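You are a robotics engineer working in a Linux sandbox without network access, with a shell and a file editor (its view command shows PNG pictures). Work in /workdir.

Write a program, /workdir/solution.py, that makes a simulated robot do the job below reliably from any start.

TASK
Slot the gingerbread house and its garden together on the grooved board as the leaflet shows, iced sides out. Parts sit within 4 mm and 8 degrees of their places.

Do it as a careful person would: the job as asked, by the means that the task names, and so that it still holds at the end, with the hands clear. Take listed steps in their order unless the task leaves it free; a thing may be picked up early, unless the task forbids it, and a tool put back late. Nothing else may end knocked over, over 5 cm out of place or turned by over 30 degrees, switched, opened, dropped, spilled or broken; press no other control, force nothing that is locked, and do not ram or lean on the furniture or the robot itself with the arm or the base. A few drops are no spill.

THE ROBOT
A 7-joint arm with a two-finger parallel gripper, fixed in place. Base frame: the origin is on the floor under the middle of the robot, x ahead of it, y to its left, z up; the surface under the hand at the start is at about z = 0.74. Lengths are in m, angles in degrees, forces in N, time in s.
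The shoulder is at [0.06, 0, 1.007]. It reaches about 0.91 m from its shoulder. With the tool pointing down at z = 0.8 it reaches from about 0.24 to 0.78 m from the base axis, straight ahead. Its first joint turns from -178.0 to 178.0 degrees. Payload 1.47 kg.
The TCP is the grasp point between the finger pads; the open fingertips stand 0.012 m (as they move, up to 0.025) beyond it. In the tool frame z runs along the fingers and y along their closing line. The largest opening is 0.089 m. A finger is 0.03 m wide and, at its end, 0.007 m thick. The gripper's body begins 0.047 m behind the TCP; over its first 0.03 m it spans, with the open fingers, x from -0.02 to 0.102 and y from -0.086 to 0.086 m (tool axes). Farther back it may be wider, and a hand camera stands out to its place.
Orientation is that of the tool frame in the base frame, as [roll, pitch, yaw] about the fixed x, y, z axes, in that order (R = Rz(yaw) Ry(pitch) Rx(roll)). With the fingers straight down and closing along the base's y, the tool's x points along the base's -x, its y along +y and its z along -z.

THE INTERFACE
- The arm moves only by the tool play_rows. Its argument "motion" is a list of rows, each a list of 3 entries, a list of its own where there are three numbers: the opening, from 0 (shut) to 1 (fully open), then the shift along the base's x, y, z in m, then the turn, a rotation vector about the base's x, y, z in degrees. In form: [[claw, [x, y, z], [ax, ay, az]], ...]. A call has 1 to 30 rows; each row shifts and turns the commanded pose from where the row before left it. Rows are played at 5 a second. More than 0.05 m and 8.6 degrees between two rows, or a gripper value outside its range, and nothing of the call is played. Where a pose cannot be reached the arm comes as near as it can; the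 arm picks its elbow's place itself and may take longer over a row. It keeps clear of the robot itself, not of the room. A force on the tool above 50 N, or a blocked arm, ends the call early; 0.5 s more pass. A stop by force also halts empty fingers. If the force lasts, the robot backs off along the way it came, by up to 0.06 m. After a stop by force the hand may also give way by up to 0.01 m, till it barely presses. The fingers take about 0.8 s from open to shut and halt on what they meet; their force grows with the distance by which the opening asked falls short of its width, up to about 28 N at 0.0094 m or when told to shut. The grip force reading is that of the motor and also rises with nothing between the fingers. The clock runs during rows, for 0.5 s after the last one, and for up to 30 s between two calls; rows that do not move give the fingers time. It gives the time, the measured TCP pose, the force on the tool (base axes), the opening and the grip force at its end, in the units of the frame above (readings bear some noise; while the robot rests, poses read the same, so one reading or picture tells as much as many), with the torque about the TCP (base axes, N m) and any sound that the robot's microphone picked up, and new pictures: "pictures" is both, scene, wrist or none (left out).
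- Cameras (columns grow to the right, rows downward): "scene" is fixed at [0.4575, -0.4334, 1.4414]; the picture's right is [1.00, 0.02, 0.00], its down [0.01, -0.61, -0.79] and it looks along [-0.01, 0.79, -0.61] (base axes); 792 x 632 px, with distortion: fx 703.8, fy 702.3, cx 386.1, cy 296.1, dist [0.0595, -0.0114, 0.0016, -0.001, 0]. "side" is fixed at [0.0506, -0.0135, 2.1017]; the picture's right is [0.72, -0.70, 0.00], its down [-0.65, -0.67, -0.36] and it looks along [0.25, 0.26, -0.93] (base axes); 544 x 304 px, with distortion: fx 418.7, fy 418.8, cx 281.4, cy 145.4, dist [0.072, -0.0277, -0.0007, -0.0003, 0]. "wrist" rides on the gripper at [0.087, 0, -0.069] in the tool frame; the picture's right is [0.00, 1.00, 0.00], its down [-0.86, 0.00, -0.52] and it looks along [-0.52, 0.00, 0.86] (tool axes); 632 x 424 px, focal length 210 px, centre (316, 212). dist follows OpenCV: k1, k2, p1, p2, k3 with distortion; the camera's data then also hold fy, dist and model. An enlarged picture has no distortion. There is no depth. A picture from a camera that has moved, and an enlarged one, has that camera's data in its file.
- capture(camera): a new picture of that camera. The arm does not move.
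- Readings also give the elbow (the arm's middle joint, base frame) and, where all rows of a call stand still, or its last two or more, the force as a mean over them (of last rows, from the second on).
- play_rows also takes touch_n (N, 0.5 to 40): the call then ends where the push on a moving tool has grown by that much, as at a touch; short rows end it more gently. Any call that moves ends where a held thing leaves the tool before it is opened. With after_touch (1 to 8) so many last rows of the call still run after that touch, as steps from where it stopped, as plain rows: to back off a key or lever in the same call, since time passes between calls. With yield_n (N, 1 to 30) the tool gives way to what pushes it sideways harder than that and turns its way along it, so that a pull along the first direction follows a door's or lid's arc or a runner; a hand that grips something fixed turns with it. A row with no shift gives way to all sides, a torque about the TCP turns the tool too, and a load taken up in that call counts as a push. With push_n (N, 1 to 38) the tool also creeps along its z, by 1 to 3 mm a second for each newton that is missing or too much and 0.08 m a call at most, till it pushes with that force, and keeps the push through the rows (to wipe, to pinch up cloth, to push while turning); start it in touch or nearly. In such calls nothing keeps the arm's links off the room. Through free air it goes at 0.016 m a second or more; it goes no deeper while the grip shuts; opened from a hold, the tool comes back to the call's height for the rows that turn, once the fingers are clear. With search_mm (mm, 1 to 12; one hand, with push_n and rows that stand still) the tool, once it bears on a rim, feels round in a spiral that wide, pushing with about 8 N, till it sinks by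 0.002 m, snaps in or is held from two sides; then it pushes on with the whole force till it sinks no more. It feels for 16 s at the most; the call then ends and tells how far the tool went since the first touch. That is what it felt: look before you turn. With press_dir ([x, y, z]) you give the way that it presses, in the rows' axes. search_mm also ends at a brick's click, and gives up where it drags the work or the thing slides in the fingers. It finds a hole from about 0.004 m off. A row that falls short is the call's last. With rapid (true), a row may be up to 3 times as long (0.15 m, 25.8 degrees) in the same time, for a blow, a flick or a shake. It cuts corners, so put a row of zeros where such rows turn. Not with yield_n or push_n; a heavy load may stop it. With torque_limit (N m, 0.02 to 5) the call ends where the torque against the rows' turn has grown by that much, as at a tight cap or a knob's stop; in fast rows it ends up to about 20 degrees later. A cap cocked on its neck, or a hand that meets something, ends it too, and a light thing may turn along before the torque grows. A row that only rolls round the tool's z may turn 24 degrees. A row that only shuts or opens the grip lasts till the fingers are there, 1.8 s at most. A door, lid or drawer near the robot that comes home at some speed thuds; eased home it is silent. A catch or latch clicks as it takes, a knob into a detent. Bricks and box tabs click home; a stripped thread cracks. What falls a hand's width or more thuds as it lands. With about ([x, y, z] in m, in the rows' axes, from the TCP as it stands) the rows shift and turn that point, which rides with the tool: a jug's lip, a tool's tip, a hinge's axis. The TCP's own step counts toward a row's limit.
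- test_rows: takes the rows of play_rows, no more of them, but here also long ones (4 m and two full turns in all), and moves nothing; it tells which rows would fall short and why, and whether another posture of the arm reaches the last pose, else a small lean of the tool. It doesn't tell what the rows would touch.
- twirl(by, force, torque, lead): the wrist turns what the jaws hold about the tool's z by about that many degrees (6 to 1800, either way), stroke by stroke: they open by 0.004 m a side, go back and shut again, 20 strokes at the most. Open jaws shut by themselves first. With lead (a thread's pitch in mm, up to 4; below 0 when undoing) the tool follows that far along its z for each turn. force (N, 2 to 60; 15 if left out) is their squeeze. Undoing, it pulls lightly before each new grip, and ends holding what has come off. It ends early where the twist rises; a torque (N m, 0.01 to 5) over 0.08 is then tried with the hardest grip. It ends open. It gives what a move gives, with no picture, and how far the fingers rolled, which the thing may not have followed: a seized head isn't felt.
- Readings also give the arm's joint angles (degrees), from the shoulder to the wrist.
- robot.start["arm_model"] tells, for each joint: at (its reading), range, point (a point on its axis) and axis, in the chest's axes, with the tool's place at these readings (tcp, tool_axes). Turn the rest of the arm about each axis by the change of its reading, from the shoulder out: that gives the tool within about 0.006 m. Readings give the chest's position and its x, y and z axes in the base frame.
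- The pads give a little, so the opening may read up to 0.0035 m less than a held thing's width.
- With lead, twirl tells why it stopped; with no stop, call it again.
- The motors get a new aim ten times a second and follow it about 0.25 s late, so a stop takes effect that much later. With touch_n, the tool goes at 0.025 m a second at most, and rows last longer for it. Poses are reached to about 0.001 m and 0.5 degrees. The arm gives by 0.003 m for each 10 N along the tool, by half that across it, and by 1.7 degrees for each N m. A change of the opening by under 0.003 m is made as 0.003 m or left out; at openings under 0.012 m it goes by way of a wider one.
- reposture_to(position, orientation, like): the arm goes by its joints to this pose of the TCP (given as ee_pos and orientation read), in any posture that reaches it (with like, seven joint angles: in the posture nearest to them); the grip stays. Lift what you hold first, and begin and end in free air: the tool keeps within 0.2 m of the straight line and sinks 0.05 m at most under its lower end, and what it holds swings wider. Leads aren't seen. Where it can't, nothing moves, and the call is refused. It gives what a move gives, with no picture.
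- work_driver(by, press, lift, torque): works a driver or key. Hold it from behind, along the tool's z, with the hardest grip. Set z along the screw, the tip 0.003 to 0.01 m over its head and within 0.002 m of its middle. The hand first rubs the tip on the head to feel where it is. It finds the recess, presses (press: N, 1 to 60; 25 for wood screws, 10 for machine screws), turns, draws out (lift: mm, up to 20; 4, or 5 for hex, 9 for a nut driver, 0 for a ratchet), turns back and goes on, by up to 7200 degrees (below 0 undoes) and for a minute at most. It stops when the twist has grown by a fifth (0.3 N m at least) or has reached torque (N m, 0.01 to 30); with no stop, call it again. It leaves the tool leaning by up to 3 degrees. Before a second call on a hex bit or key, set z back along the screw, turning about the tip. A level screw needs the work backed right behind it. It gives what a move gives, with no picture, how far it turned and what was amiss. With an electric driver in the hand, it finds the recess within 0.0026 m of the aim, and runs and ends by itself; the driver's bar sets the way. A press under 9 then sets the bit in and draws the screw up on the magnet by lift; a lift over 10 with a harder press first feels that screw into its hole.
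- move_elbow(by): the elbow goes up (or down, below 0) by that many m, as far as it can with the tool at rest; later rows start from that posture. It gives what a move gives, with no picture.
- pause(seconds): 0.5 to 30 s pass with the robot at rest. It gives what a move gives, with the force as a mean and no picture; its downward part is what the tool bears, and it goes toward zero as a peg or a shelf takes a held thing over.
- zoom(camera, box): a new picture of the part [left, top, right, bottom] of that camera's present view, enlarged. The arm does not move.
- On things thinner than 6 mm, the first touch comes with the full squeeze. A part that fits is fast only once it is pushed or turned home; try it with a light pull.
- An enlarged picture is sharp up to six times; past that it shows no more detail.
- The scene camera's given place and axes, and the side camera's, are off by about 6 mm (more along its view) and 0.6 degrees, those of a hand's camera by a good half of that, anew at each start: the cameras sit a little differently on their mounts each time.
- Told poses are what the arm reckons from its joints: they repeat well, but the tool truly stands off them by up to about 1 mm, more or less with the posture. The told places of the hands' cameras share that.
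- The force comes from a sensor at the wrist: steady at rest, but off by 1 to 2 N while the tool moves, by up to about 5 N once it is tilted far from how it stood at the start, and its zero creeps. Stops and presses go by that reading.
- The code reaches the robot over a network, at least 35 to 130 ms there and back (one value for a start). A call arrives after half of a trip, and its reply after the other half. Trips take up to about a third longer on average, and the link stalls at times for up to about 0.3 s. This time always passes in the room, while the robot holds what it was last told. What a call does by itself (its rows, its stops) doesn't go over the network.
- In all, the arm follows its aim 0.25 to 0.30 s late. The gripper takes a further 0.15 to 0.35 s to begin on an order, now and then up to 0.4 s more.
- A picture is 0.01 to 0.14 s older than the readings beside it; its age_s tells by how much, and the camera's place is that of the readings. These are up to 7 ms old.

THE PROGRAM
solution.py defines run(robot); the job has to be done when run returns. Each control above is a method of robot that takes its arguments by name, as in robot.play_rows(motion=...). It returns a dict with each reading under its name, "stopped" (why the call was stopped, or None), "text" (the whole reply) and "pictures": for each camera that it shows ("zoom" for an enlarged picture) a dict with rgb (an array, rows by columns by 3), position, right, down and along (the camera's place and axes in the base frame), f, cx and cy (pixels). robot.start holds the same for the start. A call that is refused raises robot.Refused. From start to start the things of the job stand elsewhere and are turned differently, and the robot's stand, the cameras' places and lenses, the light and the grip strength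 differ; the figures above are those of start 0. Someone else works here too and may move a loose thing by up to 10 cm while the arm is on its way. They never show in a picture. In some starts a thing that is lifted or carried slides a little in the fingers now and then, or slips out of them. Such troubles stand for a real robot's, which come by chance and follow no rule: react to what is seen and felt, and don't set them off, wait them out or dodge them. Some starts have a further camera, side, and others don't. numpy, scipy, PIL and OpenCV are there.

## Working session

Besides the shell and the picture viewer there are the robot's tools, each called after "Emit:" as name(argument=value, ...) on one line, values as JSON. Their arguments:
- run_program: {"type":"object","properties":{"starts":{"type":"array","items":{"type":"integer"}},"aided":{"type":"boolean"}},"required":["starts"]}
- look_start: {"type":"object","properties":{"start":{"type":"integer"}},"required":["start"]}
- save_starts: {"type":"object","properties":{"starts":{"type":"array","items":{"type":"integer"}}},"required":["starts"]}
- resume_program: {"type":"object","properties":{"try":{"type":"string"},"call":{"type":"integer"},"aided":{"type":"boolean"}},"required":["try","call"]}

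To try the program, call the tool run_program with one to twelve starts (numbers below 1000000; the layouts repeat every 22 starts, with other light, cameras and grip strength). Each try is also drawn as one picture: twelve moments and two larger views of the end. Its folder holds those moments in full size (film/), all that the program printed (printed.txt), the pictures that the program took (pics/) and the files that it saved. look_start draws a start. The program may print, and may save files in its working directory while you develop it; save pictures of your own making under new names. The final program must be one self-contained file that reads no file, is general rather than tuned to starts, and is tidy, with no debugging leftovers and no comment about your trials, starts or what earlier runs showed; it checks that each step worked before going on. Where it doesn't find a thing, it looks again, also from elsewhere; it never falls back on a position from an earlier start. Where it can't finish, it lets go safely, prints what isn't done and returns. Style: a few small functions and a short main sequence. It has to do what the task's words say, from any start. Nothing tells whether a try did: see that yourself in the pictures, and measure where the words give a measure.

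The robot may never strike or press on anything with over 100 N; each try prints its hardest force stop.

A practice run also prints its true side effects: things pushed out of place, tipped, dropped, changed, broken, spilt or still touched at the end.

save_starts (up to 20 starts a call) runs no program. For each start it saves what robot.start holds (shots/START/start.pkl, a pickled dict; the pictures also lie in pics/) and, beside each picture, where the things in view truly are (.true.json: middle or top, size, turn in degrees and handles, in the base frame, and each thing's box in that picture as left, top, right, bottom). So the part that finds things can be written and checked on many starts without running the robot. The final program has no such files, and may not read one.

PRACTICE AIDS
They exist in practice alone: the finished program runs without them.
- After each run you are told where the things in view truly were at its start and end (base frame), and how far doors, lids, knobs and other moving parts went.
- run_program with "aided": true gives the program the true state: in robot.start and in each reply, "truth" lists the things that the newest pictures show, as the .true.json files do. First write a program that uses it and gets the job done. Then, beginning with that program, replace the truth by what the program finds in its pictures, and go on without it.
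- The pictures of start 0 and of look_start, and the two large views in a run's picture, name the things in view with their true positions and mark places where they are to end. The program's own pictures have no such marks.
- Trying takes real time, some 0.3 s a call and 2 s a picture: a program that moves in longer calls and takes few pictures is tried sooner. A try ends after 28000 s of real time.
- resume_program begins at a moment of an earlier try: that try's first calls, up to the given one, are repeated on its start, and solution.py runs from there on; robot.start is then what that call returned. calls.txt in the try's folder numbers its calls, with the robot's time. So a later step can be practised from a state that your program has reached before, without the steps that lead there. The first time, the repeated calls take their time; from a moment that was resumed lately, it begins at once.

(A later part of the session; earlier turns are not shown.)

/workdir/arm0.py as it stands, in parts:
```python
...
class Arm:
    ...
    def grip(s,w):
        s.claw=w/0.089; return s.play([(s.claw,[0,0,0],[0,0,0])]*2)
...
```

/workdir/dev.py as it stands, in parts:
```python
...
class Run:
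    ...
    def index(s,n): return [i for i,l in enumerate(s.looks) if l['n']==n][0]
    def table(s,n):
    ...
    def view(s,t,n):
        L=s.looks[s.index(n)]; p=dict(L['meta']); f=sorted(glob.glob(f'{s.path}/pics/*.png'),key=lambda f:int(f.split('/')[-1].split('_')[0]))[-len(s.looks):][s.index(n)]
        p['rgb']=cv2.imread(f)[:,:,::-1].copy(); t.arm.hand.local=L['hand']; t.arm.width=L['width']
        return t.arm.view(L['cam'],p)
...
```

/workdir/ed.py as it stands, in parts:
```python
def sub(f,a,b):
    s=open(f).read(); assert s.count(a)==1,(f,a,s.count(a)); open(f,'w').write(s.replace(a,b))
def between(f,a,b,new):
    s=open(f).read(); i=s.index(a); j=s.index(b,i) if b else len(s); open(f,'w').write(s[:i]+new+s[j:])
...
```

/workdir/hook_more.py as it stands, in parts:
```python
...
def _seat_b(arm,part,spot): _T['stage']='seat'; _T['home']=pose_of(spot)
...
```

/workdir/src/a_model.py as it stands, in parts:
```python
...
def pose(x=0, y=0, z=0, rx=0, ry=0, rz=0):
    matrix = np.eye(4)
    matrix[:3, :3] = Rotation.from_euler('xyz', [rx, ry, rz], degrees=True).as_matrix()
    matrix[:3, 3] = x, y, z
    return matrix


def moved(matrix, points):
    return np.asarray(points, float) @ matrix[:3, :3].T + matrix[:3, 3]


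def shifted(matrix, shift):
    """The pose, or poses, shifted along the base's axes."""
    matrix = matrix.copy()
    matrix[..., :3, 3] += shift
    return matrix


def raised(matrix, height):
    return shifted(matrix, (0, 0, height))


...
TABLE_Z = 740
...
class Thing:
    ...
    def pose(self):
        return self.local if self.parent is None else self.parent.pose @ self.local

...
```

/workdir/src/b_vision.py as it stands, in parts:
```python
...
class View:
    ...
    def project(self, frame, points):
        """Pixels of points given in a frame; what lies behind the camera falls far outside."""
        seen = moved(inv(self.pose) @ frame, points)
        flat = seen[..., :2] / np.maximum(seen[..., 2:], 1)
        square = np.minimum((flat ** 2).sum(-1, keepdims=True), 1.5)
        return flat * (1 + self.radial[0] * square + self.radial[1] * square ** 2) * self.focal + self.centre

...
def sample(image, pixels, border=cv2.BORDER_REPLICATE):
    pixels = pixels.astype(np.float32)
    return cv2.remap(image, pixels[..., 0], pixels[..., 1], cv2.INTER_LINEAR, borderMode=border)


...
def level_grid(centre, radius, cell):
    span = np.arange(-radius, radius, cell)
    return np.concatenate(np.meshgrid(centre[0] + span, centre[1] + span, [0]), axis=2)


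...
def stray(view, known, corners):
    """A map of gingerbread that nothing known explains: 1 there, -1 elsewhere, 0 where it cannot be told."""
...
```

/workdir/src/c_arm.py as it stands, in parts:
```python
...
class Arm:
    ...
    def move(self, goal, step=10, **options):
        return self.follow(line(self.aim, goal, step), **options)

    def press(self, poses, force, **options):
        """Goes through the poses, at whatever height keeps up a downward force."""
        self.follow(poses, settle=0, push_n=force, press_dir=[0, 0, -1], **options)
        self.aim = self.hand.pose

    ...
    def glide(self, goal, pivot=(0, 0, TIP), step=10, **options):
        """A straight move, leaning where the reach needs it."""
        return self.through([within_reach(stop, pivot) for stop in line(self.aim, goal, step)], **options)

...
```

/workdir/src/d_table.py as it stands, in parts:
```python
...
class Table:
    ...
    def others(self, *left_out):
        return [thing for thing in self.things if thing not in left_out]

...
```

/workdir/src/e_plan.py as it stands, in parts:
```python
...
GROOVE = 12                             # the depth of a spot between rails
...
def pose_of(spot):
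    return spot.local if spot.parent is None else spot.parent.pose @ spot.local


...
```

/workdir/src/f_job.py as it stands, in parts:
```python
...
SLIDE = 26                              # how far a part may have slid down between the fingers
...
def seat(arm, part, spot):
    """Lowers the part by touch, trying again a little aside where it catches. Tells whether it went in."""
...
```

```bash
cd /workdir && cat src/e_plan.py
```

```text
# ---------------------------------------------------------------- grips, and where they can lead

Grip = collections.namedtuple('Grip', 'cost tool width opening edgewise')       # tool: its pose in the part's frame
Spot = collections.namedtuple('Spot', 'parent local depth')                     # depth: how far a part goes in there
GROOVE = 12                             # the depth of a spot between rails
HOOKED = 10                             # and of one in the gables' hooks
STAND = 14                              # a roof's lean when it is stood in the hooks
PINCHES = {                             # across which axis, its width and middle there, where the pads may begin
    'gable': (0, 75.6, 0, [89.5]), 'wall': (2, 78, 39, [-60, -35, -10, 20, 45]),
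    'roof': (2, 85, 42.5, [-60, -35, -10, 20, 45]), 'short tree': (0, 52, 0, [26]), 'tall tree': (0, 52, 0, [26]),
    'fence': (0, 64, 0, [17]), 'dog': (0, 60, 2, [37])}


def roof_pose(side, lean):
    """A roof in the board's frame with its foot in the hooks of one side, leaning inward."""
    up_slope = THICK * math.sin(math.radians(45 - lean)) / math.sqrt(2)
    corner = pose(0, up_slope - HOOK[0], HOOK[1] + up_slope)
    return HOUSE @ pose(rz=90 * side) @ corner @ pose(rx=-lean) @ pose(y=-THICK / 2)


STEPS = (('window gable', HOUSE @ pose(y=42, rz=180), GROOVE),        # part, its place, how deep it goes in
         ('door gable', HOUSE @ pose(y=-42), GROOVE),
         ('wall', HOUSE @ pose(x=-42, rz=-90), 100),
         ('wall', HOUSE @ pose(x=42, rz=90), 100),
         ('roof', roof_pose(-1, 45), HOOKED),
         ('roof', roof_pose(1, 45), HOOKED),
         ('chimney', HOUSE @ pose(y=25, z=131.4), 10),
         ('short tree', pose(98, 45), GROOVE),
         ('tall tree', pose(98, 45, rz=90), 67),
         ('fence', pose(-105, -80), GROOVE),
         ('fence', pose(15, -80), GROOVE),
         ('dog', pose(100, -50), GROOVE))


def alike(part):
    """The turns that leave a part looking as it did."""
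    if part.kind == 'roof':
        return [np.eye(4), pose(z=85, ry=180)]
    return [np.eye(4)] + [pose(rz=180)] * (part.kind not in (*ONE_SIDED, 'dog'))


def leant(matrix, lean):
    """A pose leant toward -y within the play of a groove."""
    return matrix @ pose(z=6.5, rx=lean) @ pose(z=-6.5 + abs(lean) / 16)


def face_grips(kind):
    """Grips on a part's faces, from all round its rim."""
    for heading, tilt in itertools.product((0, 90) if kind == 'chimney' else (0,), range(-180, 180, 10)):
        solid = moved(pose(rz=-heading), make_part(kind, np.eye(4)).solids['brown'][0])
        outline = solid[0, :, ::2] if heading == 0 else [(-12, 0), (12, 0), (12, 42), (-12, 42)]
        width = np.ptp(solid[..., 1])
        face = np.insert(inside(outline, 2), 1, 0, 1)
        axes = pose(ry=tilt) @ DOWN
        x, _, z = moved(inv(axes), face).T
        slides = np.arange(0, 45, 2)[:, None] * (axes[2] if abs(tilt) <= 50 else (0, 0, -1, 0))
        for shift in range(-140, 141, 5 if abs(tilt) <= 50 else 10):
            under = np.abs(x - slides[:, :1] - shift) < 16
            for overlap in (18, 21, 24, 28, 34, 41, 48) * under[0].any().item():
                tip = z[under[0]].min() + overlap
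                held = under & (z - slides[:, 2:3] < tip)
                reserve = 2 * (held.sum(1) > 30).sum()                 # how far the part may slide and still be held
                if held[0].sum() > 70:
                    lever = (face[held[0]].mean(0) - face.mean(0)) @ pose(ry=round(tilt / 101) * 90)[:3, 0]
                    cost = (lever / 15) ** 2 + (200 / held[0].sum()) ** 2 + (45 / reserve) ** 2
                    yield Grip(cost, pose(rz=heading) @ axes @ pose(shift, 0, tip - TIP), width, width + 20, False)


def edge_grips(kind):
    """Grips on two edges of a part that lies flat, with the fingertips as deep as its lower face."""
    axis, width, middle, places = PINCHES[kind]
    pad = np.array([(x, 0, tip_at(width) - z) for x in range(-15, 16) for z in range(20)])
    for side, pitch, place in itertools.product((1, -1), range(-60, 61, 5), places):
        frame = shifted(np.eye(4), np.eye(3)[axis] * middle)
        frame[:3, 0], frame[:3, 2] = np.eye(3)[2 - axis], (0, side, 0)
        frame[:3, 1] = np.cross(frame[:3, 2], frame[:3, 0])
        x, _, z = moved(pose(ry=pitch), pad).T
        tool = frame @ pose(place - x[z > z.max() - THICK].min(), 0, THICK / 2 - z.max(), ry=pitch)
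        yield Grip(40 + axis * (place / 30) ** 2 / 2, tool, width, min(width + 12, OPEN), True)


@functools.cache
def grips(kind):
    found = [*face_grips(kind), *(edge_grips(kind) if kind in PINCHES else ())]
    return found + [grip._replace(tool=grip.tool @ pose(rz=180)) for grip in found]


def awkwardness(tools):
    stretch, roll = posture(raised(tools, 12))
    tilt = np.degrees(np.arccos(-tools[..., 2, 2].clip(-1, 1)))
    strains = (tilt / 28, (stretch - 600) / 20, (170 + 2 * tilt - stretch) / 20, (np.abs(roll) - 130) / 15)
    possible = (tilt < 66) & (125 + 1.4 * tilt < stretch) & (stretch < STRETCH) & (np.abs(roll) < 160)
    return np.where(possible, sum(strain.clip(0) ** 2 for strain in strains), np.inf)


def crowding(tool, opening, cloud):
    gap = clearance(tool, opening, cloud)
    return math.inf if gap < 3 else max(0, 10 - gap) ** 2 / 8


def pose_of(spot):
    return spot.local if spot.parent is None else spot.parent.pose @ spot.local


def flattened(part, at):
    """The pose that a part takes when it comes to lie flat on the table."""
    axes = at[:3, :3].T if part.kind == 'chimney' else at[:3, 1:2].T
    turn = Rotation.align_vectors([(0, 0, 1)], [max((*axes, *-axes), key=lambda axis: axis[2])])[0]
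    at = turned(at, turn.as_rotvec(degrees=True), moved(at, part.middle))
    return raised(at, TABLE_Z - moved(at, part.cloud)[:, 2].min())


def left_at(part, spot):
    return flattened(part, spot.local) if spot.parent is None else pose_of(spot)


def moves(table, part, at, spots):
    """Yields the ways to bring a part from a pose to one of the spots, best first: grip, tool pose there, spot."""
    leans = (0, 8, -8) if at[2, 2] > 0.98 and part.kind != 'chimney' else (0,)
    picks = [(grip._replace(cost=grip.cost + abs(lean) / 2, opening=grip.opening + abs(lean) * grip.tool[2, 3] / 29), frame)
             for lean in leans for frame in [leant(at, lean)] for grip in grips(part.kind)
             if frame[2, :3] @ grip.tool[:3, 2] < -0.4 and not (grip.edgewise and abs(frame[2, 1]) < 0.75)]
    tools = np.array([grip.tool for grip, _ in picks]).reshape(-1, 4, 4)
    starts = np.array([frame for _, frame in picks]).reshape(-1, 4, 4) @ tools
    ends = np.array([pose_of(spot) for spot in spots]).reshape(-1, 1, 4, 4) @ tools
    costs = [grip.cost for grip, _ in picks] + awkwardness(starts) + awkwardness(ends)
    costs[np.outer([spot.depth > GROOVE for spot in spots], [grip.edgewise for grip, _ in picks]) > 0] = math.inf
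    around = functools.cache(lambda j: table.cloud(pose_of(spots[j]), part))
    here = table.cloud(at, part)
    with_part = np.vstack([here, moved(at, part.cloud)])

    @functools.cache
    def at_start(i):
        grip = picks[i][0]
        if any(max(apart(grip.tool, other.tool)) < 9 for other in part.missed):
            return math.inf
        if grip.edgewise:
            return crowding(raised(starts[i], 5), grip.opening, here)
        return crowding(raised(starts[i], 2), grip.opening, with_part) + crowding(starts[i], grip.width, here) / 4

    queue = sorted((costs[j, i], False, j, i) for j, i in np.argwhere(costs < math.inf))
    while queue:
        cost, checked, j, i = heapq.heappop(queue)
        grip = picks[i][0]
        if checked:
            yield grip, starts[i], spots[j]
            continue
        for height, spread in ((5 * grip.edgewise, 0), (5 * grip.edgewise, 12), (35, 12)):
            if cost < math.inf:
                cost += crowding(raised(ends[j, i], height), min(grip.opening, grip.width + spread), around(j))
        if cost < math.inf:
            cost += at_start(i)
        if cost < math.inf:
            heapq.heappush(queue, (cost, True, j, i))


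def entries(table, part, place, depth):
    """The spots at which a part may be set down to end at its place."""
    if part.kind == 'roof':
        place = roof_pose(np.sign(place[0, 3] - HOUSE[0, 3]), STAND)
    if part.kind == 'fence':
        place = leant(place, 4)                 # away from the eaves
    return [Spot(table.board, place @ turn, depth) for turn in alike(part)]


def stands(table, part, turns):
    """Spots in free grooves, for a part that is turned in its plane by one of these angles."""
    spots = []
    for thing, turn in itertools.product([thing for thing in table.things if thing.grooves], turns):
        others = cKDTree(table.cloud(thing.pose, part, thing))
        corners = moved(pose(ry=turn), part.solids['brown'][0][0])
        foot = corners[corners[:, 2] < corners[:, 2].min() + 5]
        standing = pose(-foot[:, 0].mean(), 0, -foot[:, 2].min(), ry=turn)
        for (groove, room), heading, lean in itertools.product(thing.grooves, (0, 180), (-5, 5)):
            spot = Spot(thing, leant(groove @ pose(rz=heading), lean) @ standing, GROOVE)
            if np.ptp(foot[:, 0]) < 2 * room and others.query(moved(pose_of(spot), part.cloud[::3]))[0].min() > 10:
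                spots.append(spot)
    return spots


def beds(table, part, leans, turn=0):
    """Spots on the bare table, for a part that is turned so in its plane and leans by one of these angles."""
    size = norm(part.cloud - part.middle, axis=1).max()
    things = cKDTree(table.cloud(table.board.pose, part, radius=900)[:, :2])
    places = level_grid(SHOULDER, 750, 20)[..., :2].reshape(-1, 2).astype(float)
    room = np.minimum(things.query(places)[0], [cv2.pointPolygonTest(table.corners, p, True) - 15 for p in places]) - size
    worth = np.where(room > 0, np.minimum(room, 60) - np.abs(norm(places - SHOULDER[:2], axis=1) - 530) / 4, -np.inf)
    chosen = []
    while len(chosen) < 10 and worth.max() > -60:
        chosen.append(places[worth.argmax()])
        worth[norm(places - chosen[-1], axis=1) < 70] = -np.inf
    spots = []
    for place, lean, heading in itertools.product(chosen, leans, range(0, 360, 30)):
        lying = pose(rx=lean, rz=heading) @ pose(ry=turn) @ pose(*-part.middle)
        spots.append(Spot(None, shifted(lying, (*place, TABLE_Z - moved(lying, part.cloud)[:, 2].min())), 0))
    return spots


def stages(table, part, place, depth):
    """Yields groups of spots, from the part's place back to those that only bring it a step nearer."""
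    yield entries(table, part, place, depth)
    yield beds(table, part, [0]) if part.kind == 'chimney' else stands(table, part, [0] + [180] * (part.kind == 'roof'))
    if part.kind in ('wall', 'roof'):
        yield stands(table, part, (90, -90))
    yield beds(table, part, (90, -90))
    if part.kind != 'chimney':                  # one that stands on its side is leant over and let lie down
        yield beds(table, part, (30, -30), math.degrees(math.atan2(-part.pose[2, 0], part.pose[2, 2])))


def intruders(part, at, cloud):
    """How many of the points lie well within a part at a pose."""
    points = moved(inv(at), cloud)
    points = points[(np.abs(points - part.middle) < (80, part.cloud[:, 1].max() - 1, 70)).all(1)]
    return sum(cv2.pointPolygonTest(np.float32(OUTLINES[part.kind]), point, True) > 2 for point in points[:, ::2].tolist())


def is_free(table, part, way):
    """Whether a part can pass through these poses without running into anything."""
    cloud = table.cloud(part.pose, part)
    return max(intruders(part, at, cloud) for at in way) <= intruders(part, part.pose, cloud) + 1


def plan(table, part, place, depth):
    """The best move to the part's place, or else to a spot from which it can be gripped better; None if it has none."""
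    if not is_free(table, part, line(part.pose, raised(part.pose, 150), 4)):
        return None
    nearer = []
    for spots in stages(table, part, place, depth):
        tried = []
        for grip, start, spot in itertools.islice(moves(table, part, part.pose, spots), 300):
            if sum(spot is other for other in tried) >= (1 if nearer else 6):
                continue
            tried.append(spot)
            if (not nearer or any(next(moves(table, part, left_at(part, spot), group), None) for group in nearer)) \
                    and table.arm.can_go(start, pose_of(spot) @ grip.tool):
                return grip, start, spot
        nearer.append(spots)
    return None


def room(table, part, at):
    """The gap, up to 12, that the hand can keep when it grips a part that lies at a pose."""
    cloud = table.cloud(at, part)
    tools = at @ np.array([grip.tool for grip in grips(part.kind)])
    costs = awkwardness(tools) + [grip.cost + 99 * (part.kind in PINCHES and not grip.edgewise) for grip in grips(part.kind)]
    return max([min(12, clearance(raised(tools[i], 5), grips(part.kind)[i].opening, cloud, TABLE_Z - 10)) - costs[i] / 4
                for i in np.argsort(costs)[:48:3]])


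def drags(table, part):
    """The poses to which a lying part can be slid in a straight line, those with the most room first."""
    things = cKDTree(table.cloud(part.pose, part, radius=500)[:, :2])
    margin = lambda at: cv2.pointPolygonTest(table.corners, moved(at, part.middle)[:2].tolist(), True)
    found = []
    for heading in range(0, 360, 10):
        at = part.pose
        for distance in range(20, 250, 20):
            before, at = at, shifted(at, pose(rz=heading)[:3, 0] * 20)
            if things.query(moved(at, part.cloud[::3])[:, :2])[0].min() > 5:
                at = flattened(part, at)
            if margin(at) < min(80, margin(before)) or not is_free(table, part, line(before, at, 4)):
                break
            found.append((distance / 50 - room(table, part, at), at))
    return [at for _, at in sorted(found, key=lambda option: option[0])]


def plan_drag(table, part):
    """Where shut fingertips can press on a lying part to slide it out into the open, and the pose it will then have."""
    face = part.middle + (0, math.copysign(part.cloud[:, 1].max(), part.pose[2, 1]), 0)
    axes = np.array([pose(rz=bearing) @ pose(ry=tilt) @ pose(rz=roll - bearing) @ DOWN @ pose(z=-TIP)
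                     for tilt in (0, 20, 40) for bearing in range(0, 360, 45 if tilt else 360) for roll in range(0, 360, 30)])
    cloud = table.cloud(part.pose, part, radius=500)
    for end in drags(table, part)[:10]:
        first, last = (shifted(axes, moved(at, face) + (0, 0, 8)) for at in (part.pose, end))
        costs = awkwardness(first) + awkwardness(last)
        for i in np.argsort(costs)[:np.isfinite(costs).sum()]:
            way = [raised(first[i], 40), first[i], *line(first[i], last[i], 25)]
            if all(clearance(tool, 10, cloud) > 5 for tool in way):
                return first[i], end
    raise Trouble(f'there is no way to get at the {part.name}')
```

```bash
cd /workdir && cat src/f_job.py; cat hook.py hook_more.py mk.sh lg.py
```

```text
# ---------------------------------------------------------------- taking and placing

SLIDE = 26                              # how far a part may have slid down between the fingers


def approach(table, part, place, depth):
    """Brings the open hand over a part. Gives the grip, the tool's pose for it and the spot that it suits, or None."""
    arm = table.arm
    for _ in range(4):
        arm.untwist()
        move = plan(table, part, place, depth)
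        if move is None:
            return None
        grip, start, spot = move
        seen_at, arm.opening = part.pose, min(grip.opening, OPEN)
        arm.travel(shifted(start, 55 * upward(start)), table.top() + 55)
        if table.track(part) and max(apart(seen_at, part.pose)) < 6:
            return grip, part.pose @ inv(seen_at) @ start, spot
    raise Mishap('it could not be measured')


def upward(tool):
    """The direction that is most nearly up and square to the fingers' closing line."""
    up = np.cross(tool[:3, 1], np.cross((0, 0, 1), tool[:3, 1]))
    return up / norm(up)


def take(arm, part, grip, start):
    """Grips the part and lifts it out of its groove."""
    up = upward(start)
    if reach_for(arm, grip, start, up):
        arm.set_jaws(max(0, grip.width - (4 if part.kind == 'chimney' else 9)))    # no harder, since gingerbread dents
        if arm.gripping and arm.width < grip.width + 2:
            slack = inv(arm.hand.pose) @ start
            part.parent, part.local = arm.hand, shifted(inv(grip.tool), slack[:3, 3] * (1, 0, 1))
            part.missed, arm.load = [], True
            return arm.move(shifted(arm.aim, 14 * up), step=4)
        arm.set_jaws(grip.opening)
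    part.missed.append(grip)
    arm.glide(shifted(start, 55 * up))
    raise Mishap('it could not be gripped')


def reach_for(arm, grip, start, up):
    """Brings the open fingers round a part. Tells whether nothing was in their way."""
    if not grip.edgewise:
        return arm.glide(start, step=5, touch_n=4)
    growth = start[:3, 2] * (tip_at(grip.width) - tip_at(arm.width))            # the fingers lengthen as they shut
    arm.glide(shifted(start, 11 * up + growth), step=5)
    arm.glide(shifted(start, -2.5 * up + growth), step=0.7, touch_n=3, settle=0)
    short = (arm.hand.pose - start)[:3, 3] @ up - growth @ up
    arm.move(shifted(arm.hand.pose, 0.8 * up - growth))
    return short < 3


def carry(table, part, grip, spot):
    """Brings the held part over a spot, no higher than the things on the way ask for, and measures it there."""
    arm = table.arm
    for _ in range(4):
        seen_at = pose_of(spot)
        above = raised(seen_at @ inv(part.local), spot.depth + 30)
        pivot = moved(part.local, part.middle * grip.edgewise)
        cloud = table.cloud(above, part, radius=900)
        things = cKDTree(cloud)
        for height in np.arange(max(arm.aim[2, 3], above[2, 3]), 1100, 15):
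            way = crossing(arm.aim, above, height, pivot)
            points = np.vstack([moved(tool @ part.local, part.cloud[::4]) for tool in way])
            if (points[:, 2].min() > TABLE_Z + 30 and things.query(points, distance_upper_bound=22)[0].min() > 22
                    and all(clearance(tool, arm.width, cloud) > 20 for tool in way)):
                break
        arm.travel(above, height, pivot)
        if grip.edgewise:                       # a part may swing between pads that hold only its edges
            tool = arm.hand.pose
            met = fit([arm.look()], table.things, {arm.hand: (2, 0, 2, 0, 5, 0)}, (14, 7, 3))[part]
            held, arm.hand.local = part.pose, tool
            if met > 0.5:
                part.hand_over(arm.hand, held)
        if spot.parent is None or table.track(spot.parent) and max(apart(seen_at, pose_of(spot))) < 6:
            return
    raise Mishap('its place could not be measured')


def seat(arm, part, spot):
    """Lowers the part by touch, trying again a little aside where it catches. Tells whether it went in."""
    home = pose_of(spot)
    goal, pivot = home @ inv(part.local), part.local[:3, 3]
    short = lambda: arm.hand.pose[2, 3] - goal[2, 3]
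    arm.glide(raised(goal, spot.depth + 25), pivot, step=4, settle=0)
    highest = 0
    for aside in (0, 0), (-2.5, 0), (2.5, 0), (0, 1.5), (0, -1.5), (0, 0):
        target = shifted(goal, home[:3, :2] @ aside * (1, 1, 0))
        arm.move(raised(target, arm.aim[2, 3] - goal[2, 3]), settle=0, touch_n=4)
        arm.glide(raised(target, -3), pivot, step=2, touch_n=4, settle=0)
        if 1.5 < short() < SLIDE and spot.depth >= GROOVE:
            arm.press([arm.aim] * 12, 6, yield_n=1.5)                           # the chamfers guide it in
        highest = max(highest, short())
        if short() < SLIDE and (short() < max(2.5, highest - 4) or spot.depth != GROOVE):
            break
        arm.move(raised(arm.aim, 3), step=2)
    return short() < SLIDE


def lay_roof(arm, roof, home):
    """Lets a roof that stands in the hooks lean on the inner finger, and draws that finger to the ridge."""
    arm.set_jaws(22)
    arm.move(raised(arm.aim, max(0, TIP - 20 - moved(roof.local, roof.cloud)[:, 2].min())), step=4)
    tips = moved(arm.aim, [(x, y, TIP) for x in (-16, 16) for y in (-11, 11)])
    tips = moved(inv(home @ pose(y=THICK / 2, rx=45)), tips)
    inner = tips[tips[:, 1] > tips[:, 1].mean()]
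    tip = inner[inner[:, 2].argmin()]
    arm.move(shifted(arm.aim, (home @ pose(rx=45))[:3, 1:3] @ (np.array([55, 62]) - tip[1:])), step=3)


def in_place(table, part, place):
    home = table.board.pose @ place
    return part.parent is not table.arm.hand and any(
        norm(moved(home, part.middle) - moved(part.pose, part.middle)) < 3.5 and apart(home @ turn, part.pose)[1] < 6
        for turn in alike(part))


def drag(table, part):
    """Slides a part that lies where it cannot be gripped out into the open, under the fingertips."""
    arm = table.arm
    if moved(part.pose, part.middle)[2] > TABLE_Z + 50:
        raise Trouble(f'there is no way to take the {part.name}')
    start, end = plan_drag(table, part)
    arm.opening = 10
    arm.travel(raised(start, 30), table.top() + 55)
    if not arm.glide(raised(start, -18), step=2, touch_n=3, settle=0):
        way = line(arm.aim, shifted(arm.aim, (moved(end, part.middle) - moved(part.pose, part.middle)) * (1.1, 1.1, 0)), 3)
        arm.press(way, 4)
        part.hand_over(None, end)
    arm.glide(raised(arm.aim, 55))
    part.missed = []
    table.locate(part)


def shift_part(table, part, place, depth):
    """Moves the part to its place, or a step nearer to that, and looks whether it stays there."""
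    arm = table.arm
    move = approach(table, part, place, depth)
    if move is None:
        return drag(table, part)
    grip, start, spot = move
    origin = Spot(part.parent, part.local, max(GROOVE, depth * (part.parent is table.board)))
    take(arm, part, grip, start)
    for spot in spot, origin:                   # a part that does not go in is put back
        carry(table, part, grip, spot)
        if seat(arm, part, spot):
            break
    rest, arm.load = left_at(part, spot), False
    part.hand_over(arm.hand, pose_of(spot))
    if part.kind == 'roof' and spot.depth == HOOKED:
        rest = table.board.pose @ place
        lay_roof(arm, part, rest)
    else:
        arm.set_jaws(min(grip.opening, grip.width + 12))
    part.hand_over(spot.parent, rest)
    arm.glide(raised(arm.aim, 55), step=5)
    if not table.confirm(part):
        recover(table, part, place)


def recover(table, part, place):
    """Finds a part that has gone astray, and the parts that it has knocked on its way."""
    path = [moved(part.pose, part.middle)]
    views = table.locate(part, table.board.pose @ place)
    path.append(moved(part.pose, part.middle))
    near = [other for other in table.parts(part) if norm((path - other.pose[:3, 3])[:, :2], axis=1).min() < 200]
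    table.review(near, views)


def let_go(table):
    """Sets down by touch whatever is still held, and lifts the open hand clear."""
    arm = table.arm
    if arm.load:
        arm.load = False
        arm.glide(raised(arm.aim, TABLE_Z - arm.aim[2, 3]), step=5, touch_n=4)
        arm.set_jaws(arm.width + 14)
    for thing in table.family(arm.hand)[1:]:
        thing.hand_over(None, thing.pose)
    arm.glide(raised(arm.aim, 60))
    arm.opening = 30


def build(table, jobs):
    """Works on the first part that is not at its place, until a last look shows them all there."""
    tries = collections.Counter()
    while True:
        todo = [job for job in jobs if not in_place(table, *job[:2])]
        if not todo:
            table.review([part for part, _, _ in jobs], table.look_round(table.board.pose[:3, 3], None, 160))
            if all(in_place(table, *job[:2]) for job in jobs):
                return
            continue
        part, place, depth = todo[0]
        tries[part] += 1
        if tries[part] > 14:
            raise Trouble(f'the {part.name} would not stay at its place')
        try:
            shift_part(table, part, place, depth)
        except Mishap as mishap:
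            print(f'Looking for the {part.name}: {mishap}.')
            let_go(table)
            recover(table, part, place)
        if in_place(table, part, place):
            part.hand_over(table.board, table.board.pose @ place)


def allot(table):
    """Gives each step its part, the nearer of two that are alike first."""
    spare = sorted(table.things, key=lambda thing: to_polar(thing.pose)[1])
    return [(spare.pop([thing.name for thing in spare].index(name)), place, depth) for name, place, depth in STEPS]


def run(robot):
    table, jobs = Table(Arm(robot)), []
    try:
        table.survey()
        jobs = allot(table)
        build(table, jobs)
    except (Trouble, Mishap, robot.Refused) as trouble:
        left = [part.name for part, place, _ in jobs if not in_place(table, part, place)] if jobs else ['all parts']
        print(f'Stopped: {trouble}. Not in place: {", ".join(left)}.')
        let_go(table)


# ==== dev hook
import pickle as _pickle
_LOG=open('dev.log','w'); _LOOKS=[]; _T={}; _CALLS=[]
def say(*a):
    print(*a,file=_LOG,flush=True)
def _r(v,n=1): return '['+' '.join('%.*f'%(n,x) for x in np.ravel(v))+']'
def _six(P): return _r(np.r_[P[:3,3],turn_between(np.eye(4),P)])
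class _Proxy:
    def __init__(s,r): s.r=r; s.start=r.start; s.Refused=r.Refused; s.n=0; s.truth=r.start.get('truth') or []
    def __getattr__(s,name):
        f=getattr(s.r,name)
        def g(**k):
            rep=f(**k); s.n+=1; s.last=rep
            _CALLS.append((s.n,name,k,{a:b for a,b in rep.items() if a not in('pictures','truth')}))
            if rep.get('truth') and rep.get('pictures'): s.truth=rep['truth']
            if name=='play_rows':
                t=rep['text']
                odd=[l for l in t.splitlines() if any(w in l for w in ('sound','fell short','left','heard'))]
                if odd or (rep['stopped'] and 'as much as was asked' not in rep['stopped']): say('   !',s.n,str(rep['stopped'])[:90],[o[:60] for o in odd if 'stopped' not in o],'t',rep['time_s'])
            for cam,p in (rep.get('pictures') or {}).items():
                t=_T.get('table')
                if t:
                    al=t.things+[t.arm.hand]
                    _LOOKS.append(dict(n=s.n,cam=k.get('camera'),key=cam,meta={a:b for a,b in p.items() if a!='rgb'},hand=t.arm.hand.pose,width=t.arm.width,stage=_T.get('stage'),part=t.things.index(_T['part']) if _T.get('part') in t.things else None,
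                        cams={a:b.local for a,b in t.arm.cameras.items()},things=[(x.name,al.index(x.parent) if x.parent in al else None,x.local) for x in t.things],slack=[x.slack for x in t.things],room=(t.corners,t.walls),truth=rep.get('truth')))
            return rep
        return g
def _mid(part):
    c=np.vstack([s.reshape(-1,3) for g in part.solids.values() for s in g]); return (c.min(0)+c.max(0))/2
def _true(part,P=None):
    P=part.pose if P is None else P
    m=moved(P,_mid(part)); c=[t for t in _T['robot'].truth if t['name'].endswith(part.name)]
    if not c: return 'no truth'
    t=min(c,key=lambda t:norm(np.array(t['centre'])*1e3-m))
    y=math.degrees(math.atan2(P[1,0],P[0,0]))
    return 'true-est %s yaw %.0f tilt %s'%(_r(P[:3,:3].T@(np.array(t['centre'])*1e3-m)),(t['yaw']-y+180)%360-180,t['tilt'])
def _wrap(name,before=None,after=None,owner=None):
    f=getattr(owner,name) if owner else globals()[name]
    def g(*a,**k):
        if before: before(*a,**k)
        r=f(*a,**k)
        if after: after(r,*a,**k)
        return r
    setattr(owner,name,g) if owner else globals().__setitem__(name,g)
def _stage(n):
    def b(*a,**k): _T['stage']=n
    return b
def _n(): return _T['robot'].n
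def _tilt(T): return round(math.degrees(math.acos(-T[2,2].clip(-1,1))))
_wrap('survey',lambda t:_T.__setitem__('table',t),lambda r,t:say('survey n=%d board'%_n(),_six(t.board.pose)),Table)
_wrap('recognise',None,lambda r,t,root,*a: say('  recognise',root.name,r,_r(root.pose[:3,3])) if not r or _T.get('stage') else None,Table)
def _build_b(t,part,place,depth):
    _T['stage']='take'
    if _T.get('part') is not part: _T['part']=part; _T['k']=[s[1] is place for s in STEPS].index(True); say('== %s n=%d'%(part.name,_n()))
def _placed_a(r,t,part,place,*a): say('  in place',in_place(t,part,place),_six(inv(t.board.pose@place@pose(*part.middle))@part.pose@pose(*part.middle)))
_wrap('shift_part',_build_b,_placed_a)
_wrap('plan_drag',None,lambda r,t,part: say('  drag tilt',_tilt(r[0]),_r((r[1]-part.pose)[:3,3],0)))
_wrap('review',lambda t,parts,v:(say('  review n=%d'%_n(),len(parts)),_T.__setitem__('stage','review')),None,Table)
_wrap('plan',None,lambda r,t,part,*a: say('  no plan') if r is None else say('  plan %s%d > %s %d depth %d'%('E' if r[0].edgewise else 'F',_tilt(r[1]),r[2].parent and r[2].parent.name,_tilt(pose_of(r[2])@r[0].tool),r[2].depth)))
_wrap('take',_stage('take'),lambda r,arm,part,grip,*a: say('  held n=%d w %.1f/%.1f'%(_n(),arm.width,grip.width)))
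_wrap('reach_for',None,lambda r,arm,grip,start,up: say('  reach n=%d'%_n(),r,_r((inv(start)@arm.hand.pose)[:3,3])) if grip.edgewise or not r else None)
def _measure_a(r,t,thing,*a): say('  measure n=%d'%_n(),thing.name,'%.2f'%r,_true(thing) if not thing.grooves else _true(_T['part']))
_wrap('measure',None,_measure_a,Table)
_wrap('locate',lambda *a:_T.__setitem__('stage','locate'),None,Table)
_wrap('identify',None,lambda r,t,part,k,g: say('  identify n=%d'%_n(),part.name,r,'%.2f'%_T['share'],_r(moved(g[0],part.middle),0),_r(part.pose[:3,3],0),'normal',_r(part.pose[:3,1],2),_true(part)),Table)
_wrap('faces_wrong',None,lambda r,*a: say('  FLIPPED') if r else None)
_wrap('explain',None,lambda r,*a:_T.__setitem__('share',r[0]),Table)
_wrap('carry',_stage('carry'))
def _seat_b(arm,part,spot): _T['stage']='seat'; _T['home']=pose_of(spot)
_wrap('seat',_seat_b,lambda *a:_T.__setitem__('stage','placed'))
def _glide_a(r,arm,*a,**k):
    if k.get('touch_n') and _T.get('stage')=='seat':
        say('  touch' if not r else '  no touch','n=%d'%_n(),_six(inv(_T['home'])@_T['part'].pose))
_wrap('glide',None,_glide_a,Arm)
_wrap('press',None,lambda r,arm,*a,**k: say('  pressed',_six(inv(_T['home'])@_T['part'].pose)) if _T['stage']=='seat' else None,Arm)
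_travel=Arm.travel
def _travel_drop(arm,goal,height,pivot=(0,0,TIP)):
    if _T.get('stage')=='carry' and _DROPS.get(_T['k']):
        f=_DROPS.pop(_T['k']); way=arm.route(arm.aim,goal,height,pivot)
        way=[p for a,b in zip([arm.aim]+way,way) for p in line(a,b,45)]; i=max(1,int(f*len(way)))
        arm.through(way[:i],settle=0); w=arm.opening; arm.load=None; arm.opening=arm.width+10
        arm.through(way[i:i+4],settle=0); arm.set_jaws(w); say('  LET FALL at',_r(arm.hand.pose[:3,3],0))
        raise Mishap('let fall')
    return _travel(arm,goal,height,pivot)
Arm.travel=_travel_drop
_run=run
def run(robot):
    _T['robot']=p=_Proxy(robot)
    global _DROPS
    if isinstance(_DROPS,float):
        g=np.random.default_rng(int(abs(sum(robot.start['ee_pos']))*1e5+_DROPS*1000)); _DROPS={k:round(g.uniform(.15,.9),2) for k in range(12) if g.random()<_DROPS}; say('drops',_DROPS)
    try: _run(p)
    finally:
        _pickle.dump(dict(looks=_LOOKS,calls=_CALLS,start={k:v for k,v in robot.start.items() if k!='pictures'}),open('looks.pkl','wb'))
cat src/*.py hook.py hook_more.py > solution.py; echo "_DROPS=${1:-dict()}" >> solution.py
"""short digest of a run's dev.log: only the parts where something was unusual"""
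import sys,re,glob
for d in sorted(sum([glob.glob('/workdir/runs/%s*'%a) for a in sys.argv[1:]],[])):
    blocks=open(d+'/dev.log').read().split('== ')[1:]; print(d.split('/')[-1],len(blocks),'parts'); offs=[]
    for b in blocks:
        L=[l for l in b.splitlines() if not ('left the tool' in l and 'row 3' in l and b.startswith('chimney'))]; b='\n'.join(L)
        low=[float(m) for m in re.findall(r'measure n=\d+ [a-z ]+ (0\.\d+)',b)]
        plain=b.count('plan ')==1 and b.count('touch')==1 and 'place True' in b and 'identify' not in b and '!' not in b and min(low,default=0)>0.62
        if plain: offs.append('%.0f(%.2f)'%(max(map(abs,map(float,re.search(r'place True \[(\S+) (\S+) (\S+)',b).groups()))),low[-1]))
        else:
            b=b.replace('true-est ','').replace('measure ','m ').replace(' n=',' #').replace('\n  ',' | ').replace('.0 ',' ').replace('identify','\n  id').replace('| plan','\n  plan')
            b=re.sub(r'(m #\d+) [a-z ]+? (0\.\d+)',r'\1 \2',b)
            print('==',b[:3000])
    print('   plain offsets',*offs)
```

```bash
cd /workdir && cat t_loc.py t_id.py dev.py ed.py; ls runs | tail -20
```

```text
"""replays the wide stage of the logged locate calls"""
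from dev import *
k,m=map(int,sys.argv[1].split('/')); j=0
for d in sorted(sum([glob.glob('/workdir/runs/%s*'%a) for a in sys.argv[2:]],[])):
    r=Run(d); L=r.looks
    for i,l in enumerate(L):
        if l['stage']=='locate' and L[i-1]['stage'] not in('locate','review') and i+3<len(L):
            j+=1
            if j%m!=k: continue
            t,part=r.table(l['n']); views=[r.view(t,x['n']) for x in L[i:i+4]]; t0=time.time()
            known=[x for x in t.others(part) if not x.grooves]; maps=[stray(v,known,t.corners) for v in views]; o=[]
            for place in itertools.islice(sightings(views,maps,moved(part.pose,part.middle)),3):
                sh,P=t.explain(part,views,maps,place,[part.pose]); Q=part.local; part.local=P if part.parent is None else inv(part.parent.pose)@P
                o.append('%.2f err %.0f tilt %d'%(sh,norm(true_err(part,L[i+3]['truth'])),math.degrees(math.acos(P[2,2].clip(-1,1))))); part.local=Q
            print(d[-10:],l['n'],part.name,*o,'%.0fs'%(time.time()-t0),sep=' | ',flush=True)
"""replays the logged identify calls without guesses"""
from dev import *
import re
def cases(pats):
    for d in sorted(sum([glob.glob('/workdir/runs/%s*'%a) for a in pats],[])):
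        for m in re.finditer(r'identify n=(\d+) ([a-z ]+) (True|False) (\S+) \[(\S+) (\S+) (\S+)\]',open(d+'/dev.log').read()):
            yield d,int(m[1]),m[2],m[3],np.array([float(m[i]) for i in (5,6,7)])
def setup(d,n,name,place):
    r=Run(d); t,part=r.table(n); i=r.index(n); views=[r.view(t,l['n']) for l in r.looks[i-3:i+1]]
    if part.name!=name or r.looks[i]['stage']=='locate' and any(x.name==name and norm(moved(x.pose,x.middle)-place)<12 for x in t.things):
        part=min([x for x in t.things if x.name==name],key=lambda x:norm(moved(x.pose,x.middle)-place))
    return r,t,part,views,r.looks[i]['truth']
if __name__=='__main__':
    k,m=map(int,sys.argv[1].split('/'))
    for j,(d,n,name,ok,place) in enumerate(cases(sys.argv[2:])):
        if j%m!=k: continue
        r,t,part,views,truth=setup(d,n,name,place); t0=time.time(); bf=t.best_fit; S=[0]
        def best_fit(*a):
            x=bf(*a); S[0]=x[0]; return x
        t.best_fit=best_fit
        res=t.identify(part,views,[x for x in t.others(part) if not x.grooves],place,[])
        tr=min([x for x in truth if x['name'].endswith(name)],key=lambda x:norm(np.array(x['centre'])*1e3-place))
        print(d[-10:],n,name,'was',ok,'off %.0f'%norm(np.array(tr['centre'])*1e3-place),'|',res,'%.2f'%S[0],'err %.1f tilt %d/%d'%(norm(true_err(part,truth)),round(math.degrees(math.acos(part.pose[2,2].clip(-1,1)))),tr['tilt']) if res else '','%.0fs'%(time.time()-t0),flush=True)
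import sys,time,pickle,glob
exec(''.join(open(f).read() for f in sorted(glob.glob('/workdir/src/*.py'))))
from lib_dev import mosaic,save
def tp(t): return pose(t['centre'][0]*1e3,t['centre'][1]*1e3,0,rz=t['yaw'])
def yaw(P): return math.degrees(math.atan2(P[1,0],P[0,0]))
def err(P,Q,sym=360):
    y=(yaw(P)-yaw(Q)+sym/2)%sym-sym/2
    return '%5.1f %5.1f'%(norm(P[:2,3]-Q[:2,3]),y)
class Fake:
    def __init__(s,start): s.start=start
def survey_data(s):
    d=pickle.load(open(f'/workdir/runs/008_start{s}/log.pkl','rb'))
    arm=Arm(Fake(d['start'])); V={}
    V['start']=[arm.view(c,d['start']['pictures'][c]) for c in arm.cameras]
    tr={}
    for e in d['log']:
        arm.hand.local=e['tool']; arm.width=e['width']
        V.setdefault(e['tag'],[]).append(arm.view(e['cam'],e['pic']))
        for t in e['truth'] or []: tr[(t['name'],tuple(t['centre']))]=t
    return arm,V,list(tr.values())
def overlay(view,things,scale=1):
    im=cv2.resize(view.rgb.astype(np.uint8),None,fx=scale,fy=scale,interpolation=cv2.INTER_CUBIC)
    im[cv2.resize(view.covered(),None,fx=scale,fy=scale,interpolation=cv2.INTER_NEAREST)>0,2]=160
    for thing,colour,points,pixels,normals in outlines(view,things):
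        for p in pixels: cv2.circle(im,tuple(np.round(((p+0.5)*scale-0.5)*16).astype(int)),12,(255,255,0) if colour=='brown' else (255,0,255),-1,cv2.LINE_AA,4)
    return im
class Run:
        s.path=path if path.startswith('/') else '/workdir/runs/'+path
        d=pickle.load(open(s.path+'/looks.pkl','rb')); s.looks=d['looks']; s.calls=d['calls']; s.start=d['start']
        import lib_dev
        s.start['pictures']={c:lib_dev.pic(f'{s.path}/pics/000_{c}.png') for c in ('wrist','scene')}
    def index(s,n): return [i for i,l in enumerate(s.looks) if l['n']==n][0]
    def table(s,n):
        L=s.looks[s.index(n)]; arm=Arm(Fake(s.start)); t=Table(arm)
        arm.hand.local=arm.aim=L['hand']; arm.width=L['width']
        for k,v in L['cams'].items(): arm.cameras[k].local=v
        racks=list(RACKS)
        for name,par,local in L['things']:
            x=t.board if name=='board' else make_rack(*racks.pop(0))[0] if name=='rack' else make_leaflet() if name=='leaflet' else make_part(name,local)
            x.local=local; t.things.append(x)
        al=t.things+[arm.hand]
        for x,(name,par,local) in zip(t.things,L['things']): x.parent=None if par is None else al[par]
        for x,k in zip(t.things,L.get('slack',[])): x.slack=k
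        if 'room' in L: t.corners,t.walls=L['room']
        return t,(t.things[L['part']] if L['part'] is not None else None)
    def view(s,t,n):
        L=s.looks[s.index(n)]; p=dict(L['meta']); f=sorted(glob.glob(f'{s.path}/pics/*.png'),key=lambda f:int(f.split('/')[-1].split('_')[0]))[-len(s.looks):][s.index(n)]
        p['rgb']=cv2.imread(f)[:,:,::-1].copy(); t.arm.hand.local=L['hand']; t.arm.width=L['width']
        return t.arm.view(L['cam'],p)
    def list(s):
        return [(l['n'],l['cam'][0],l['stage'],l['things'][l['part']][0] if l['part'] is not None else None) for l in s.looks]
def mid(part):
    c=np.vstack([s.reshape(-1,3) for g in part.solids.values() for s in g]); return (c.min(0)+c.max(0))/2
def true_err(part,truth):
    P=part.pose; m=moved(P,mid(part)); c=[t for t in truth or [] if t['name'].endswith(part.name)]
    if not c: return np.full(3,np.nan)
    t=min(c,key=lambda t:norm(np.array(t['centre'])*1e3-m))
    return P[:3,:3].T@(np.array(t['centre'])*1e3-m)
def six(P): return np.round(np.r_[P[:3,3],turn_between(np.eye(4),P)],1)
np.set_printoptions(suppress=True,linewidth=200)
def misses(view,things,part,scale=1):
    im=cv2.resize(view.rgb.astype(np.uint8),None,fx=scale,fy=scale,interpolation=cv2.INTER_CUBIC); a=b=0
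    tol=max(1.5,view.focal[0]/norm((part.pose-view.pose)[:3,3]))
    for thing,colour,points,pixels,normals in outlines(view,things):
        if thing is part:
            sh,seen=find_edges(view,colour,pixels,normals,3)
            for p,s,k in zip(pixels,sh,seen): cv2.circle(im,tuple(np.round(((p+0.5)*scale-0.5)*16).astype(int)),20,(0,255,0) if k and abs(s)<tol else (255,255,0) if k else (255,0,255),-1,cv2.LINE_AA,4); a+=k and abs(s)<tol; b+=1
    cv2.putText(im,'%d/%d'%(a,b),(5,25),0,0.8,(255,255,255),2)
    return im
def sub(f,a,b):
    s=open(f).read(); assert s.count(a)==1,(f,a,s.count(a)); open(f,'w').write(s.replace(a,b))
def between(f,a,b,new):
    s=open(f).read(); i=s.index(a); j=s.index(b,i) if b else len(s); open(f,'w').write(s[:i]+new+s[j:])
A,B,C,D,E,F=['src/'+x for x in ('a_model.py','b_vision.py','c_arm.py','d_table.py','e_plan.py','f_job.py')]
017_start0
017_start2
018_start3
018_start7
018_start9
019_start3
020_start3
021_start7
022_start0
023_start0
024_start0
025_start0
026_start0
027_start0
028_start0
029_start0
030_start2
030_start5
030_start6
030_start8
```

```bash
cd /workdir && cat > t_v.py <<'EOF'
from dev import *
r=Run('030_start8'); i=r.index(193); L=r.looks
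t,part=r.table(193); views=[r.view(t,x['n']) for x in L[i:i+4]]
known=[x for x in t.others(part) if not x.grooves]; maps=[stray(v,known,t.corners) for v in views]
tr=[x for x in L[i+3]['truth'] if x['name'].endswith('chimney')][0]; c=np.array(tr['centre'])*1e3; print(c, tr)
centre=moved(part.pose,part.middle)
grid = level_grid(centre, 600, 6)
heights = TABLE_Z + np.arange(6, 180, 12)
per=np.array([[sample(image, view.project(pose(z=z), grid), cv2.BORDER_CONSTANT) for view, image in zip(views, maps)] for z in heights])
votes=per.sum(1)-(heights-TABLE_Z)[:,None,None]/400
near=norm(grid[...,:2]-c[:2],axis=2)<25
print('near max',votes.max(0)[near].max(),'far',np.sort(votes.max(0)[~near])[-10:])
ims=[]
for v,m in zip(views,maps):
    p=v.project(np.eye(4),c).astype(int); x0,y0=np.clip(p-50,0,v.size-100)
    ims.append(cv2.resize(v.rgb[y0:y0+100,x0:x0+100].astype(np.uint8),None,fx=3,fy=3))
    ims.append(cv2.resize(np.dstack([((m[y0:y0+100,x0:x0+100]+1)*127).astype(np.uint8)]*3),None,fx=3,fy=3))
im=np.vstack([np.hstack(ims[0::2]),np.hstack(ims[1::2])]); cv2.imwrite('pics/v.png',im[:,:,::-1])
EOF
python3 t_v.py
```

```text
[ 507. -102.  772.] {'name': 'gingerbread chimney', 'centre': [0.507, -0.102, 0.772], 'size': [0.036, 0.024, 0.044], 'yaw': 91.0, 'tilt': 0, 'foot_top_z': [0.75, 0.793]}
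near max 1.7459343242645264 far [-0.015 -0.015 -0.015 -0.015 -0.015 -0.015 -0.015 -0.015 -0.015 -0.015]
```

View /workdir/pics/v.png

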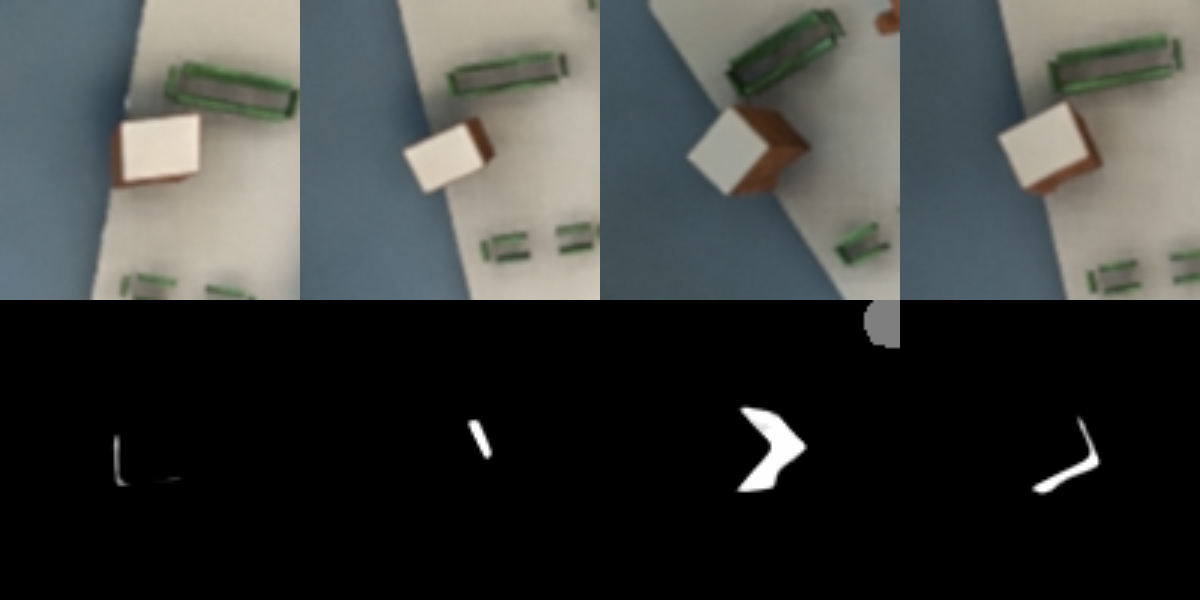

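```bash
cd /workdir && python3 - <<'EOF'
from ed import *
sub(B,"""    heights = TABLE_Z + np.arange(6, 180, 12)
    votes""","""    heights = TABLE_Z + np.arange(6, 180, 12)
    maps = [cv2.dilate(image, np.ones((5, 5), np.uint8)) for image in maps]      # so that mere slivers meet too
    votes""")
EOF
(python3 t_loc.py 0/2 029 030 > /tmp/a.txt &  python3 t_loc.py 1/2 029 030 > /tmp/b.txt; wait); cat /tmp/a.txt /tmp/b.txt
```

```text
029_start0 | 121 | wall | 0.86 err 1 tilt 90 | 12s
029_start0 | 276 | roof | 0.87 err 1 tilt 90 | 0.87 err 0 tilt 90 | 24s
029_start0 | 414 | short tree | 0.76 err 1 tilt 0 | 9s
030_start2 | 28 | window gable | 0.96 err 2 tilt 103 | 0.96 err 2 tilt 103 | 0.95 err 2 tilt 103 | 28s
030_start2 | 246 | chimney | 0.85 err 3 tilt 178 | 12s
030_start5 | 78 | door gable | 0.88 err 2 tilt 33 | 0.89 err 1 tilt 33 | 0.68 err 99 tilt 92 | 36s
030_start5 | 276 | roof | 0.85 err 1 tilt 88 | 0.85 err 1 tilt 88 | 0.85 err 2 tilt 91 | 36s
030_start6 | 120 | wall | 0.85 err 0 tilt 15 | 0.86 err 0 tilt 15 | 0.56 err 52 tilt 164 | 32s
030_start6 | 260 | roof | 0.93 err 1 tilt 90 | 12s
030_start8 | 54 | door gable | 0.94 err 1 tilt 0 | 0.94 err 1 tilt 0 | 21s
029_start0 | 29 | window gable | 0.95 err 2 tilt 89 | 0.57 err 358 tilt 75 | 0.95 err 2 tilt 88 | 35s
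029_start0 | 195 | roof | 0.95 err 2 tilt 91 | 0.95 err 3 tilt 98 | 26s
029_start0 | 351 | chimney | 0.63 err 9 tilt 116 | 17s
029_start0 | 462 | tall tree | 0.76 err 3 tilt 105 | 8s
030_start2 | 105 | door gable | 0.96 err 1 tilt 13 | 0.96 err 1 tilt 13 | 22s
030_start5 | 27 | window gable | 0.85 err 3 tilt 87 | 0.86 err 3 tilt 88 | 0.86 err 3 tilt 87 | 36s
030_start5 | 214 | roof | 0.94 err 2 tilt 82 | 0.96 err 2 tilt 83 | 0.94 err 4 tilt 81 | 32s
030_start6 | 71 | wall | 0.91 err 0 tilt 9 | 0.90 err 0 tilt 8 | 20s
030_start6 | 218 | roof | 0.95 err 1 tilt 89 | 0.00 err 53 tilt 86 | 0.94 err 2 tilt 89 | 28s
030_start8 | 28 | window gable | 0.97 err 2 tilt 0 | 0.68 err 25 tilt 137 | 0.95 err 2 tilt 0 | 21s
030_start8 | 193 | chimney | 0.71 err 1 tilt 0 | 9s
```

```bash
cd /workdir && python3 - <<'EOF'
from ed import *
between(F,"def seat(arm, part, spot):","def lay_roof",'''def seat(arm, part, grip, spot):
    """Lowers the part by touch, trying again a little aside where it catches. Tells whether it went in."""
    home = pose_of(spot)
    goal, pivot = home @ inv(part.local), part.local[:3, 3]
    short = lambda: arm.hand.pose[2, 3] - goal[2, 3]
    slide, across = (5, (3, -3, 6, -6, 9, -9)) if grip.edgewise else (SLIDE, (1.5, -1.5))
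    arm.glide(raised(goal, spot.depth + 25), pivot, step=4, settle=0)
    highest = 0
    for aside in (0, 0), (-2.5, 0), (2.5, 0), *((0, y) for y in across), (0, 0):
        target = shifted(goal, home[:3, :2] @ aside * (1, 1, 0))
        arm.move(raised(target, arm.aim[2, 3] - goal[2, 3]), settle=0, touch_n=4)
        arm.glide(raised(target, -3), pivot, step=2, touch_n=4, settle=0)
        if 1.5 < short() < SLIDE and spot.depth >= GROOVE:
            arm.press([arm.aim] * 12, 6, yield_n=1.5)                           # the chamfers guide it in
        highest = max(highest, short())
        if short() < slide and (short() < max(2.5, highest - 4) or spot.depth != GROOVE):
            break
        arm.move(raised(arm.aim, 3), step=2)
    return short() < slide


''')
sub(F,"if seat(arm, part, spot):","if seat(arm, part, grip, spot):")
sub('hook.py',"def _seat_b(arm,part,spot)","def _seat_b(arm,part,grip,spot)") if 'def _seat_b' in open('hook.py').read() else sub('hook_more.py',"def _seat_b(arm,part,spot)","def _seat_b(arm,part,grip,spot)")
EOF
python3 t_survey.py 0 && sh mk.sh
```

```text
0 boar  0.7  -0.2 wind  0.7  -0.4 door  1.1  -0.2 leaf  3.4  -0.1 chim  0.9   0.7 [1209.  686.] 45.0 2346 9.7s
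```

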